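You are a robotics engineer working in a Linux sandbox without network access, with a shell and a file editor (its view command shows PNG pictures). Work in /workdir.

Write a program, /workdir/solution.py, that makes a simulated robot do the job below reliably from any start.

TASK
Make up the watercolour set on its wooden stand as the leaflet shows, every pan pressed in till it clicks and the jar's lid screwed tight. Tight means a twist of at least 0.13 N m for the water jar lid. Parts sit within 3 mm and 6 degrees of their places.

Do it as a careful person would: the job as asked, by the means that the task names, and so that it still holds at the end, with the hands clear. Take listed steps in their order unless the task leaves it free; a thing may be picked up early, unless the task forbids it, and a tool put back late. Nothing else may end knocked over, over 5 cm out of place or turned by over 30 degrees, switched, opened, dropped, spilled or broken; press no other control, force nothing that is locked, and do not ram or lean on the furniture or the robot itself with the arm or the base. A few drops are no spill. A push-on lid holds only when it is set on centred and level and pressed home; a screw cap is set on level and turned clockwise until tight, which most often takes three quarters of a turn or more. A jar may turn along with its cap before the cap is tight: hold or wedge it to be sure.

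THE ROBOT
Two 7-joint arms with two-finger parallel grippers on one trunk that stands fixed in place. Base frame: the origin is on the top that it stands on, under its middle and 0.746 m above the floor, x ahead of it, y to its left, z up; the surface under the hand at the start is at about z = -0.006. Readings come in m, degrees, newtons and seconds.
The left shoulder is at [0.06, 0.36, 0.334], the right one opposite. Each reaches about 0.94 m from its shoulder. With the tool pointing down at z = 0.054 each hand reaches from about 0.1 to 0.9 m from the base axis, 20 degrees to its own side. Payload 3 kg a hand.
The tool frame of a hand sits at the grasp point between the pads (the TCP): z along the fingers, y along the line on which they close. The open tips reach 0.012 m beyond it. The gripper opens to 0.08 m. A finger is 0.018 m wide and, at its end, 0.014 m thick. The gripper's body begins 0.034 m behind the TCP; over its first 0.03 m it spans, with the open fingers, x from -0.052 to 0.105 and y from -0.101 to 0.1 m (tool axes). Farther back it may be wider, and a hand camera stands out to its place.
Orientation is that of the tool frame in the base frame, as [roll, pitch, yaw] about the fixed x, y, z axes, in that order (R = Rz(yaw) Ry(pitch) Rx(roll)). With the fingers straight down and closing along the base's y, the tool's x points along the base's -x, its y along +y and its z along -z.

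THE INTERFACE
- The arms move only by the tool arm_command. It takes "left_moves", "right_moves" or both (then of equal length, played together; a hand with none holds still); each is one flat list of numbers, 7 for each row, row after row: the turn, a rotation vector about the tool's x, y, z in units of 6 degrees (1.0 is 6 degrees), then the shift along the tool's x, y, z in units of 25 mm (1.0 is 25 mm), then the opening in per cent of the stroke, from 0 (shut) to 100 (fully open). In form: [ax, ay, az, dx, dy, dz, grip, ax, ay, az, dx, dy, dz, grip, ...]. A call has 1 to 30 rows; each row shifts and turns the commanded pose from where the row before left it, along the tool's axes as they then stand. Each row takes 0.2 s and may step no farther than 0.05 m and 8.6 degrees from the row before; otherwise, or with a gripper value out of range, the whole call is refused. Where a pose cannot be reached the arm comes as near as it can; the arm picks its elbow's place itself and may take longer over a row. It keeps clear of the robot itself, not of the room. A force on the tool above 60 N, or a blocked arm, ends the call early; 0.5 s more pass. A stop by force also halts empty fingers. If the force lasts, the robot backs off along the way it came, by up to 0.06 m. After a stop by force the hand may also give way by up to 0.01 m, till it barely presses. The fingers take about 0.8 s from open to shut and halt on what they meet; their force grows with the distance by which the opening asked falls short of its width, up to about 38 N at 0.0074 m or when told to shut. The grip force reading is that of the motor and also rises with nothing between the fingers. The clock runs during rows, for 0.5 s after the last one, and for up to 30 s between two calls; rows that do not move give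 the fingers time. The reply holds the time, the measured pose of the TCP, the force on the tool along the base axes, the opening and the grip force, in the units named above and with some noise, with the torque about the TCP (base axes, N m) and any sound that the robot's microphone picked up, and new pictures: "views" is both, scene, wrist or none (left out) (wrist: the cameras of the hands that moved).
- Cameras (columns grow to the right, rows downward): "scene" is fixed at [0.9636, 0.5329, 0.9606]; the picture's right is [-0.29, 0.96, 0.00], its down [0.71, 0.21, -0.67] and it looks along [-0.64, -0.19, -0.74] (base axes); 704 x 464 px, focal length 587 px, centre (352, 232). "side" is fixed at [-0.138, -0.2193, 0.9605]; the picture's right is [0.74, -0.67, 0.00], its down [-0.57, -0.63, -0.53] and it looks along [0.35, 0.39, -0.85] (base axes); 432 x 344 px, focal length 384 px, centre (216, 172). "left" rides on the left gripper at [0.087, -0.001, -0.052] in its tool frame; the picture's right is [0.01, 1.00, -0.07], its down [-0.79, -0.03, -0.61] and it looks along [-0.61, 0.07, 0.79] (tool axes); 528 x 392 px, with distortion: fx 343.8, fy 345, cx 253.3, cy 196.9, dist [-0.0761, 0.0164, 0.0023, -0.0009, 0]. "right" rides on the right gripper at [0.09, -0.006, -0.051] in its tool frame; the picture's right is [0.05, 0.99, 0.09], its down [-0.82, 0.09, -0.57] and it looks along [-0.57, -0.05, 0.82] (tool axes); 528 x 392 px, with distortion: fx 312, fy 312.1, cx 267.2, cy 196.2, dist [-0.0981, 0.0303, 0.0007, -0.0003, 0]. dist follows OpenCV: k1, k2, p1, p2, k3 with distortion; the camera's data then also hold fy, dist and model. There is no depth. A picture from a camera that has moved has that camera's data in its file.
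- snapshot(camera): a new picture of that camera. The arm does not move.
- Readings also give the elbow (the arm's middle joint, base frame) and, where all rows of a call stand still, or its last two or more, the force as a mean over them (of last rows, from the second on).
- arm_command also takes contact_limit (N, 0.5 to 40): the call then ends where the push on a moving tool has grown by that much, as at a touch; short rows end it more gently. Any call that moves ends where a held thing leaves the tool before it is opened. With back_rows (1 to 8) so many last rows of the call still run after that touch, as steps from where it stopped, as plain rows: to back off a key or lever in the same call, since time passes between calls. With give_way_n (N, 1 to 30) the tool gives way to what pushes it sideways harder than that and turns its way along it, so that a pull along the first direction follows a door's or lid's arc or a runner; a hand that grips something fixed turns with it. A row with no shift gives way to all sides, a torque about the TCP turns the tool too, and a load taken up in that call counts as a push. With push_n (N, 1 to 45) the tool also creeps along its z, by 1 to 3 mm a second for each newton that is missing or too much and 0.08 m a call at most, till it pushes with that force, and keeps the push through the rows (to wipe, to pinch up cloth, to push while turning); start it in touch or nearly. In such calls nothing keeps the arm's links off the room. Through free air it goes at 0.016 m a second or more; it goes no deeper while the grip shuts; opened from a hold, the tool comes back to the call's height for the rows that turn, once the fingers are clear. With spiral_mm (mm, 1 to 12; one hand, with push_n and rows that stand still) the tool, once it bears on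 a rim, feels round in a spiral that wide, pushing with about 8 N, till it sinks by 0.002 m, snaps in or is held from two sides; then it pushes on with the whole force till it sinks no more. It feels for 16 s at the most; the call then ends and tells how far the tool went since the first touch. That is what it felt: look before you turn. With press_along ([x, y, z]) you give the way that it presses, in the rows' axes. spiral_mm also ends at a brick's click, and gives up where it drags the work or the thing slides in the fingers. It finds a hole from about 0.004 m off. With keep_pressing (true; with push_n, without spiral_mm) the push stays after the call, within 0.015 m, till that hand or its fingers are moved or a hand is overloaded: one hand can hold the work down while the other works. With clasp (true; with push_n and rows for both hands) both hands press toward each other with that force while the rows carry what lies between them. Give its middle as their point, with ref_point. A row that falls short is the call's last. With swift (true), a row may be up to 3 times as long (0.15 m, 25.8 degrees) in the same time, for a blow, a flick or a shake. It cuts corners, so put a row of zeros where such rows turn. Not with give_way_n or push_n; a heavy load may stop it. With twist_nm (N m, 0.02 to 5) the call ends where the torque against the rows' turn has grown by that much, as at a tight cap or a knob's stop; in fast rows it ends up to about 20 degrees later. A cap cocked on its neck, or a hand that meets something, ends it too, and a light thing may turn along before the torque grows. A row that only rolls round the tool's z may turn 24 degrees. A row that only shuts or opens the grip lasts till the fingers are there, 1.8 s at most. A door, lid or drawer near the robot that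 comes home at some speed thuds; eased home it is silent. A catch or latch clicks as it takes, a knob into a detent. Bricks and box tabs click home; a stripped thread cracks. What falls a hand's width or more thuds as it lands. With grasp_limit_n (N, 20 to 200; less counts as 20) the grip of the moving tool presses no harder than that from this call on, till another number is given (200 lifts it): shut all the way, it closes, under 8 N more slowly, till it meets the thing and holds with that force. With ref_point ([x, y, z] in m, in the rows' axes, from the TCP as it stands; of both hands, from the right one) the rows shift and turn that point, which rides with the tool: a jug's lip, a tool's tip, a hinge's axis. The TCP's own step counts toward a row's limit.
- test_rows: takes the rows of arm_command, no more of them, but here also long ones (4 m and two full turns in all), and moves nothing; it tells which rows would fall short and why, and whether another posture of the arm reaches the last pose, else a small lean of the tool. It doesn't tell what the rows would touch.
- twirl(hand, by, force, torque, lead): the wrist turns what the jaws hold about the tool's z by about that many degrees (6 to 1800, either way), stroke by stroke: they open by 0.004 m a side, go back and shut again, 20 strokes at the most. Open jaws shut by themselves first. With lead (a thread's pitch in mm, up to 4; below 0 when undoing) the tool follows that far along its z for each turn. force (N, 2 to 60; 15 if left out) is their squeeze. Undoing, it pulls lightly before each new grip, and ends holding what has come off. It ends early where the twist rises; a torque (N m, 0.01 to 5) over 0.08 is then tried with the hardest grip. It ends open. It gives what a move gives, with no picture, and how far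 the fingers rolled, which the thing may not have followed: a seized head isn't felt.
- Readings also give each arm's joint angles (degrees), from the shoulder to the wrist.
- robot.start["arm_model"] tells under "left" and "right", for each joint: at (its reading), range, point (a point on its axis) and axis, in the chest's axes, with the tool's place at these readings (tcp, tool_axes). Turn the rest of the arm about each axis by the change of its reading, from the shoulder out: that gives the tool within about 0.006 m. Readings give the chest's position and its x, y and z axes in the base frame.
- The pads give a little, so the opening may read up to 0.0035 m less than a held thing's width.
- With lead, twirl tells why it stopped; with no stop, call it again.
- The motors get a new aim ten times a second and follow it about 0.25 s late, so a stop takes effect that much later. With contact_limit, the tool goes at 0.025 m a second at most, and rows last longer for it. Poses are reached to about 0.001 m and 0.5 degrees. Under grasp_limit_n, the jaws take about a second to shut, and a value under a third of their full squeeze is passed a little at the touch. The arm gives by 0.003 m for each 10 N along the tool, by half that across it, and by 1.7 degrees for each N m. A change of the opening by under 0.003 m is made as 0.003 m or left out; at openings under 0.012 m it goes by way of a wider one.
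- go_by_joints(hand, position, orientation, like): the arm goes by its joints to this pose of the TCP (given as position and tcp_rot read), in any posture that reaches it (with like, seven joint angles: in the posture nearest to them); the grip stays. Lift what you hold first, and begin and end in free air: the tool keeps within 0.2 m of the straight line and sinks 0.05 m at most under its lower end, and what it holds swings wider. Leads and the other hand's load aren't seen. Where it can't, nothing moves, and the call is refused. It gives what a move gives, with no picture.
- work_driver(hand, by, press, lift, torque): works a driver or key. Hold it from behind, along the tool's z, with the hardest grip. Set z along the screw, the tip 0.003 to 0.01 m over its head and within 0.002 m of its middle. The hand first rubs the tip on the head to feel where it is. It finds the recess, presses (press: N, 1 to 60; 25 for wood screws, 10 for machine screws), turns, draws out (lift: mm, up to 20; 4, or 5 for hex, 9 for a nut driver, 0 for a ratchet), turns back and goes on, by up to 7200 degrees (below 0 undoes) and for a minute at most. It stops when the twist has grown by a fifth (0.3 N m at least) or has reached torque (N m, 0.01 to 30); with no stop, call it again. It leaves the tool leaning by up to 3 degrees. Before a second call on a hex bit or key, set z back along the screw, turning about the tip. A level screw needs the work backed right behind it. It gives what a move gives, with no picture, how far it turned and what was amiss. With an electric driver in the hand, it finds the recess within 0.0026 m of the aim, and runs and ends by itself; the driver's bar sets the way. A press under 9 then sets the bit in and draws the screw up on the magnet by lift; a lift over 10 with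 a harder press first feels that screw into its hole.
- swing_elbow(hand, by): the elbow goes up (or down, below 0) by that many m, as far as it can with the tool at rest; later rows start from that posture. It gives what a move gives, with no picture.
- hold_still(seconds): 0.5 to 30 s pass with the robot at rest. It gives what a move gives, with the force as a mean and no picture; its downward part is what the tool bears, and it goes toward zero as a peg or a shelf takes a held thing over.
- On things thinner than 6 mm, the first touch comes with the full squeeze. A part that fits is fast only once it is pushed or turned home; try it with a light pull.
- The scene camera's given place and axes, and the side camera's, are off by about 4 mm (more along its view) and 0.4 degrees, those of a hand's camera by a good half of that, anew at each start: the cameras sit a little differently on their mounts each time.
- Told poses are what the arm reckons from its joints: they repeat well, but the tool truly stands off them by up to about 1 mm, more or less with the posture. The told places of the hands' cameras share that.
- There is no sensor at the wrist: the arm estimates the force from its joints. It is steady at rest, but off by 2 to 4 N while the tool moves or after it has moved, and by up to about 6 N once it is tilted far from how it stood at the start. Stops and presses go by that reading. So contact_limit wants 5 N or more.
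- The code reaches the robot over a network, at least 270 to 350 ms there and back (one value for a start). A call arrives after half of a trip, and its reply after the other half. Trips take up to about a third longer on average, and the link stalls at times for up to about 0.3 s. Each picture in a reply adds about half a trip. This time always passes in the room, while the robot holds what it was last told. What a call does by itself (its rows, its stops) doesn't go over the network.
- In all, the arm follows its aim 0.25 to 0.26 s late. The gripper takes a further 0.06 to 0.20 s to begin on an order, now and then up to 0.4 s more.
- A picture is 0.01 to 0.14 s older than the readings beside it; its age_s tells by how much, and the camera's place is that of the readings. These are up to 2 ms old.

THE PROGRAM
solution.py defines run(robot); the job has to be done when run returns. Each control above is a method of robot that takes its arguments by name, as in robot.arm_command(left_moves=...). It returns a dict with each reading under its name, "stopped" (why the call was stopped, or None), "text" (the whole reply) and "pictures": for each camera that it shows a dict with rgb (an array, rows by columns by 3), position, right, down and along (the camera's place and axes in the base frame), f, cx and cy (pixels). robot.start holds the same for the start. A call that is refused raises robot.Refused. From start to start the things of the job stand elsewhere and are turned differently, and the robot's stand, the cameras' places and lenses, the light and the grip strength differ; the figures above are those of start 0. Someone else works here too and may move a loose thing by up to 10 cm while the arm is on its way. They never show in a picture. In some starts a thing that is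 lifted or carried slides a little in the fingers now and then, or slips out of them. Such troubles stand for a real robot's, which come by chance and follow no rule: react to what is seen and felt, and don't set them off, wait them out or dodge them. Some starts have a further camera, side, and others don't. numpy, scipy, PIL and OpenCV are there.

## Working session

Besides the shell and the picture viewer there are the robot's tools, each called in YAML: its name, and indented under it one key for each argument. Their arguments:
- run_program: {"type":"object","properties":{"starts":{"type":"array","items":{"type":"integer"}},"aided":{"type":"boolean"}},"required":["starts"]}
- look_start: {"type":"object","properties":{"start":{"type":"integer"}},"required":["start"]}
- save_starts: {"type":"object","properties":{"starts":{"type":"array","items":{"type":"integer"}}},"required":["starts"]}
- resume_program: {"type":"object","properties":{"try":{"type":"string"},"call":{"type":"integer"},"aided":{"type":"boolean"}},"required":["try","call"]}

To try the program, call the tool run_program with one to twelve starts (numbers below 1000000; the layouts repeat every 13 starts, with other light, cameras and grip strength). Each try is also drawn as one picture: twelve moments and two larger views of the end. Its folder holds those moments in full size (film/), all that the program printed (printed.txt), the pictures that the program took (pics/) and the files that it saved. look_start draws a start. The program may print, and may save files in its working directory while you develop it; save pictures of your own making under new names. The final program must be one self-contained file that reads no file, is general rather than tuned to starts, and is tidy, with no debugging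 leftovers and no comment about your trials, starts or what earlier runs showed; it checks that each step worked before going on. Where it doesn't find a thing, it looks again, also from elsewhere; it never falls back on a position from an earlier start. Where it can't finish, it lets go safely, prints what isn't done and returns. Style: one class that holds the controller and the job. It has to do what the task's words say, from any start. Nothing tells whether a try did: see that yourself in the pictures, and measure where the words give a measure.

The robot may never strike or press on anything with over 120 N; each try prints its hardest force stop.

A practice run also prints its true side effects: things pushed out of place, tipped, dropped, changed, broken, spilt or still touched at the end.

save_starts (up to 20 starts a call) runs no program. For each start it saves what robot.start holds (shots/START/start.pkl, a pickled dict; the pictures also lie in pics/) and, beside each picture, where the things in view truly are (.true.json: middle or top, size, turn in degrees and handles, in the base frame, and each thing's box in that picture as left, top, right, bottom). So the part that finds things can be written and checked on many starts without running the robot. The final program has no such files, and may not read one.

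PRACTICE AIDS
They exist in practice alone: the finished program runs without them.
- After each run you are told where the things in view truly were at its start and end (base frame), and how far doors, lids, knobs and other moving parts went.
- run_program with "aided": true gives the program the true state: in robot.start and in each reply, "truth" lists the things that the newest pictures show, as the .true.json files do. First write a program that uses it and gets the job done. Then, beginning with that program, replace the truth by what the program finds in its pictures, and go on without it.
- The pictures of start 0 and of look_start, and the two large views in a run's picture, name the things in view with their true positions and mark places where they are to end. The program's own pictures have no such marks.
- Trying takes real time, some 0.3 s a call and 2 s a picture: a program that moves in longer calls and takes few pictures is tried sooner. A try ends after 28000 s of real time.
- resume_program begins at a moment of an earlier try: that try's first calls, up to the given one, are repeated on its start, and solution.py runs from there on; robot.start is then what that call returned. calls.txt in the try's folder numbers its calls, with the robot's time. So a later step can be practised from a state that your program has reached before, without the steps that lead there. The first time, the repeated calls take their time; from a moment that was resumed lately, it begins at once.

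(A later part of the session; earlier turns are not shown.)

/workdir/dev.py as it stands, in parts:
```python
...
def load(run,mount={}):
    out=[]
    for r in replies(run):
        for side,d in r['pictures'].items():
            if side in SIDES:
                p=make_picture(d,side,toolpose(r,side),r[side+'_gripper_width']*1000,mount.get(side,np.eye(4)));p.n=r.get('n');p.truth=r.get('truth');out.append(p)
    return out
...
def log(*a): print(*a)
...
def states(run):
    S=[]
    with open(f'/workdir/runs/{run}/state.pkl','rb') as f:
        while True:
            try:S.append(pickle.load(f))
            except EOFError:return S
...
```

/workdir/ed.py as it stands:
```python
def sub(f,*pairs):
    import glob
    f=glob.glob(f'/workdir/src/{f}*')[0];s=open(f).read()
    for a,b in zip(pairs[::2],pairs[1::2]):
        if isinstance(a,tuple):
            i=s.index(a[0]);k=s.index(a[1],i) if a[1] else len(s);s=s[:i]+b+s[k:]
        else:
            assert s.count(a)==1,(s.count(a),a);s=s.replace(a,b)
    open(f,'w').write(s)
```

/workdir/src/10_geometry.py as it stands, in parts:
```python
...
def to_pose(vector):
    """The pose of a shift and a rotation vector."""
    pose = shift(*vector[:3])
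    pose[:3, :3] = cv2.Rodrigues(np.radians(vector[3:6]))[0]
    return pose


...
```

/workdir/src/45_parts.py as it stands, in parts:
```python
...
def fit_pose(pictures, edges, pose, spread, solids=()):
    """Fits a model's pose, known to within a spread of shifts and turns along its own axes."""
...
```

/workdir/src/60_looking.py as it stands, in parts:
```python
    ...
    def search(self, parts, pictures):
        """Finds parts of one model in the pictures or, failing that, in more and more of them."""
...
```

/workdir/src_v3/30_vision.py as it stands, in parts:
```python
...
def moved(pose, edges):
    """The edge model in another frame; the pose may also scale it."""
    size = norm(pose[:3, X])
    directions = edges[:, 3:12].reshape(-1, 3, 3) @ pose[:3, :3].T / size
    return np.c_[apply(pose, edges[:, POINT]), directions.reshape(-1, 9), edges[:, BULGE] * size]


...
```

```bash
cd /workdir && python - <<'EOF'
from ed import sub
sub('45',"roll=roll, short=roll ** 2 / 300) for roll in range(-32, 33, 8)]","roll=roll, short=abs(roll) / 8)\n             for roll in (0, 8, -8, 15, -15, 20, -20)]")
EOF
cat > t23.py <<'EOF'
# the held part as the hand camera sees it, against the truth
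from dev import *
import dev,sys; dev.log=lambda *a:0
ims=[]
for r in sys.argv[1:]:
    S=states(r);P={p.n:p for p in load(r,S[-1]['mount'])};parts={p.name:p for p in S[0]['parts']};cur=None;print('==',r)
    for l in open(f'runs/{r}/log.txt'):
        if 'gripped' in l:
            name=re.search(r'\] (.*?) \[',l)[1];hold=to_pose(np.array([float(x) for x in re.findall(r'\[(.*?)\]',l)[-1].split()]));cur=f'{name[-9:]:9s}';k=parts[name].kind
        elif cur and l.startswith('  #') and 'wrist' in l:
            p=P[int(l.split()[0][1:])]
            f=fit_pose([p],moved(hold,k.edges),p.tool,(2,.5,2,0,4,0));d=(to_pose(f.values)@hold-hold)[:3,3]
            cur+=f' | {f.quality:.1f} {f.count:3d} {d[0]:4.1f} {d[2]:4.1f} {f.values[4]:3.0f}'
        elif cur and ('INSERT' in l or 'TROUBLE' in l):
            print(cur,'|',re.findall(r'\[(.*?)\]',l)[0].split()[2] if 'INS' in l else 'X');cur=None
EOF
OMP_NUM_THREADS=1 python t23.py 018_start130 018_start134 018_start138
```

```text
== 018_start130
ellow pan | 0.9  36 -1.1  0.4  -1 | 0.8  35  0.2 -0.4  -0 | 0.9  36  0.5 -0.4   1 | 1.12
green pan | 0.6  40 -0.8 -0.3  -3 | 0.8  40  0.4 -2.6  -7 | 0.8  40 -0.3  0.2  -1 | 1.61
white pan | 1.0  39 -0.7  0.7   2 | 1.0  39  0.2  0.5   1 | 1.0  29 -0.2  0.6   1 | 1.78
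grey pan  | 0.9  42  0.1 -0.0  -1 | 1.0  55 -0.9  0.7  -2 | 1.0  44 -0.8  0.6  -2 | 2.05
red pan   | 0.9  56 -0.2  0.0  -1 | 0.8  56  0.9 -0.2  -1 | 1.0  56  0.4 -0.2  -1 | 2.3
pink pan  | 0.8  39  0.3 -0.5   1 | 0.9  39  0.3 -0.0  -0 | 1.0  39  1.2 -0.5   0 | 1.72
blue pan  | 1.0  35 -0.3  0.2  -1 | 1.0  35 -0.5  0.4  -1 | 1.0  36  0.1  0.3  -1 | 1.24
teal pan  | 1.0  43  0.4 -0.5  -0 | 1.0  44  0.4 -0.1  -0 | 1.0  42  0.3 -0.5  -1 | 1.45
range pan | 0.9  42  0.2 -0.1  -0 | 1.0  42  0.9 -0.0   1 | 1.0  42  0.2 -0.1  -1 | 1.53
brown pan | 1.0  42  0.7 -0.3   0 | 1.0  43  0.2  0.4  -2 | 1.0  43  1.6 -0.7   1 | 1.45
urple pan | 1.0  44  0.2 -0.0  -0 | 0.8  43  0.3  0.3  -0 | 1.0  44  0.1  0.2  -1 | 2.03
black pan | 0.8  56 -0.5  0.2  -3 | 0.9  56  0.7 -0.2  -2 | 0.7  56  1.5 -1.0  -1 | 1.92
nk eraser | 1.0  34 -3.9  2.5  -3 | 0.5  34 -3.0  0.9  -6 | 0.8  34 -3.7  2.8  -3 | 3.
hite dish | 0.9  55 -0.7  0.4  -0 | 0.8  53 -0.7 -0.1  -0 | 0.8  53 -0.2  0.1  -0 | -0.41
hite dish | 0.9  52 -0.4  0.3  -0 | X
hite dish | 0.9  53 -0.9 -0.0  -0 | 0.8  53 -0.2  0.1   0 | 0.9  53 -0.5  0.0  -0 | -0.18
 blue jar | 0.6  84  0.2 -0.1  -0 | 0.6  83  0.2 -0.3   1 | 0.6  82  0.3 -0.3   1 | 0.55
ow pencil | 0.8  36 -0.5 -4.9  -1 | 0.7  43 -1.7 -0.2   1 | 0.8  44 -0.5 -0.5   1 | 0.77
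ash brush | 1.0  27  0.8 -4.6  -3 | 1.0  30 -0.2 -0.0  -1 | 1.0  32 -0.1 -0.2  -1 | -0.43
und brush | 0.8  49  2.1 -3.6  -0 | 0.7  51  1.0 -0.3   2 | 0.8  49  2.0 -2.2   1 | -0.09
black lid | 0.9  42 -0.2 -0.1  -0 | 1.0  42  0.0 -0.5  -0 | 0.8  42 -0.1 -0.4  -1 | 3.27
== 018_start134
ellow pan | 0.9  39 -0.2  0.2  -0 | 0.8  38  0.8 -0.5   1 | 0.9  39  0.5 -0.3   1 | 1.32
range pan | 1.0  42 -0.4  0.2  -1 | 0.9  41  0.6 -1.8  -3 | 0.9  43 -0.4 -0.0  -1 | 1.37
white pan | 0.9  35  1.1 -3.1  -7 | 0.6  35 -0.1 -1.5  -5 | 0.8  35  0.6 -2.5  -6 | 0.23
grey pan  | 1.0  28 -0.3  0.2  -0 | 1.0  28  1.1  0.4   4 | 1.0  28  0.7  0.2   2 | 2.12
red pan   | 0.8  56 -0.6  0.3  -1 | 0.9  56 -0.1  0.0  -1 | 1.0  56  0.0  0.1  -1 | 1.5
pink pan  | 1.0  26 -0.5  0.1   1 | 1.0  26 -0.1 -0.0   0 | 1.0  26  0.0 -0.2  -0 | 0.86
blue pan  | 1.0  36 -0.6  0.1  -0 | 0.9  36  0.4 -0.3   1 | 1.0  37  0.4 -0.1   1 | 1.35
green pan | 1.0  42 -0.1 -0.3  -0 | 1.0  42  0.7 -0.2  -1 | 1.0  42  0.3 -0.4  -1 | 1.51
teal pan  | 0.7  52 -0.3  0.9   3 | 1.0  52 -0.5 -1.3  -8 | 0.6  53 -0.4  0.7   2 | 3.04
brown pan | 0.8  56  0.1 -0.9  -1 | 0.9  56  0.6 -0.7  -1 | 1.0  56  0.5 -0.9  -0 | 0.7
urple pan | 0.9  56 -0.3 -0.0  -1 | 0.8  56 -0.6  0.5  -1 | 1.0  56 -0.0 -0.1  -1 | 1.48
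black pan | 1.0  42  0.9 -1.0   1 | 1.0  42  1.3 -1.2   1 | 1.0  42  1.3 -0.8   1 | 0.33
nk eraser | 1.0  51 -2.3  1.6  -4 | 0.9  49  0.8 -1.1   4 | 0.4  45  4.7  0.7  10 | X
hite dish | 0.8  55 -1.4  0.6  -1 | 1.0  53 -1.5  0.6  -1 | 0.9  53 -0.9  0.2  -1 | 0.02
hite dish | 0.9  53 -1.1  0.0  -1 | 0.8  53 -0.7 -0.3  -1 | 0.7  53 -1.0 -0.1  -1 | -0.73
 blue jar | 0.7  46 -1.1  1.1   2 | 0.8  46 -1.2  1.5   3 | 0.8  44 -0.7  0.9   2 | 0.15
ow pencil | 1.0  28  0.3 -3.3   1 | 1.0  29  0.2 -2.9   1 | 1.0  27  0.1 -3.1   1 | -1.31
ash brush | 1.0  20  0.4 -1.7   0 | 1.0  21  0.2 -1.3  -0 | 1.0  21  0.2 -1.3  -0 | -0.86
und brush | 1.0  23  0.5 -0.4   4 | 0.9  22  0.1 -0.8   1 | 0.9  22  0.2 -0.8   1 | -0.17
black lid | 1.0  40 -0.6  0.5  -1 | 1.0  40 -0.5  0.4  -1 | 0.8  40 -0.3  0.4  -0 | -1.25
== 018_start138
ellow pan | 1.0  37 -0.7  0.7  -2 | 0.8  38 -0.5  0.0  -5 | 0.9  38  0.7 -0.1  -1 | 2.62
urple pan | 0.9  39 -1.7  0.6  -1 | 0.8  39  0.4 -0.5  -1 | 0.8  39  0.6 -0.5  -1 | 1.61
white pan | 1.0  36  0.2 -0.3   1 | 0.2  36  0.4  0.1   6 | 0.6  38  0.5  0.0   1 | 2.47
teal pan  | 0.8  56 -0.4  0.3  -1 | 0.8  56 -0.9  0.8  -3 | 0.8  55 -0.1  0.6  -1 | 1.86
red pan   | 0.7  54 -0.2 -0.2  -3 | 0.6  56 -1.5  0.6  -6 | 0.7  54  3.6 -3.9  -8 | 2.4
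pink pan  | 1.0  38 -0.1 -0.1  -1 | 0.7  39 -1.4  1.0  -1 | 0.9  38  0.4 -0.6  -1 | 2.09
blue pan  | 0.8  55  0.5 -0.6  -3 | 0.7  54  1.8 -2.4  -5 | 0.8  55 -0.2  0.6  -1 | 2.28
green pan | 1.0  53 -0.2 -0.1  -1 | 0.7  54 -1.8  0.8  -4 | 0.8  55 -0.1  0.4  -1 | 1.66
grey pan  | 0.9  56 -0.7  0.5  -1 | 0.8  56 -0.2  0.6  -1 | 1.0  56  0.9 -0.1  -1 | 2.38
brown pan | 0.9  56 -0.5  0.3  -2 | 0.8  56 -0.0  0.4  -1 | 0.9  56  0.5 -0.5  -1 | 2.27
range pan | 0.9  56 -0.3  0.5  -1 | 0.8  56  0.5 -0.2  -1 | 1.0  56  0.6 -0.2  -0 | 2.04
black pan | 1.0  42  0.1  0.0  -0 | 1.0  42  0.7 -0.6  -2 | 1.0  42  0.4 -0.3  -1 | 2.12
nk eraser | 1.0  25 -2.6  1.7  -2 | 0.9  16  1.5 -0.3   4 | 1.0  26 -4.1  2.6  -2 | 0.15
hite dish | 0.9  56 -1.3  1.1  -2 | 0.9  57 -1.3  1.0  -2 | 0.8  57 -0.9  0.8  -1 | 0.19
hite dish | 0.9  24 -0.2  0.0  -0 | 0.7  25 -0.5 -0.4  -1 | 0.7  24 -0.3 -0.7  -2 | 0.3
 blue jar | 0.3  58  3.1  2.9   4 | 0.9  56  0.9  0.3   1 | 0.9  55  1.4  0.3   1 | 4.47
ash brush | 0.8  58  1.1 -2.1   0 | 0.9  58  0.1  0.6   1 | 0.8  58  0.7 -1.0   1 | -0.29
und brush | 0.9  53  1.7 -1.0   3 | 0.6  51  0.2 -0.6  -1 | 0.8  51  2.4 -3.2   2 | -0.4
black lid | 0.9  40 -0.2 -0.3   2 | 0.9  41  1.5 -1.4  -2 | 1.0  43 -1.2  0.1  -4 | -1.86
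```

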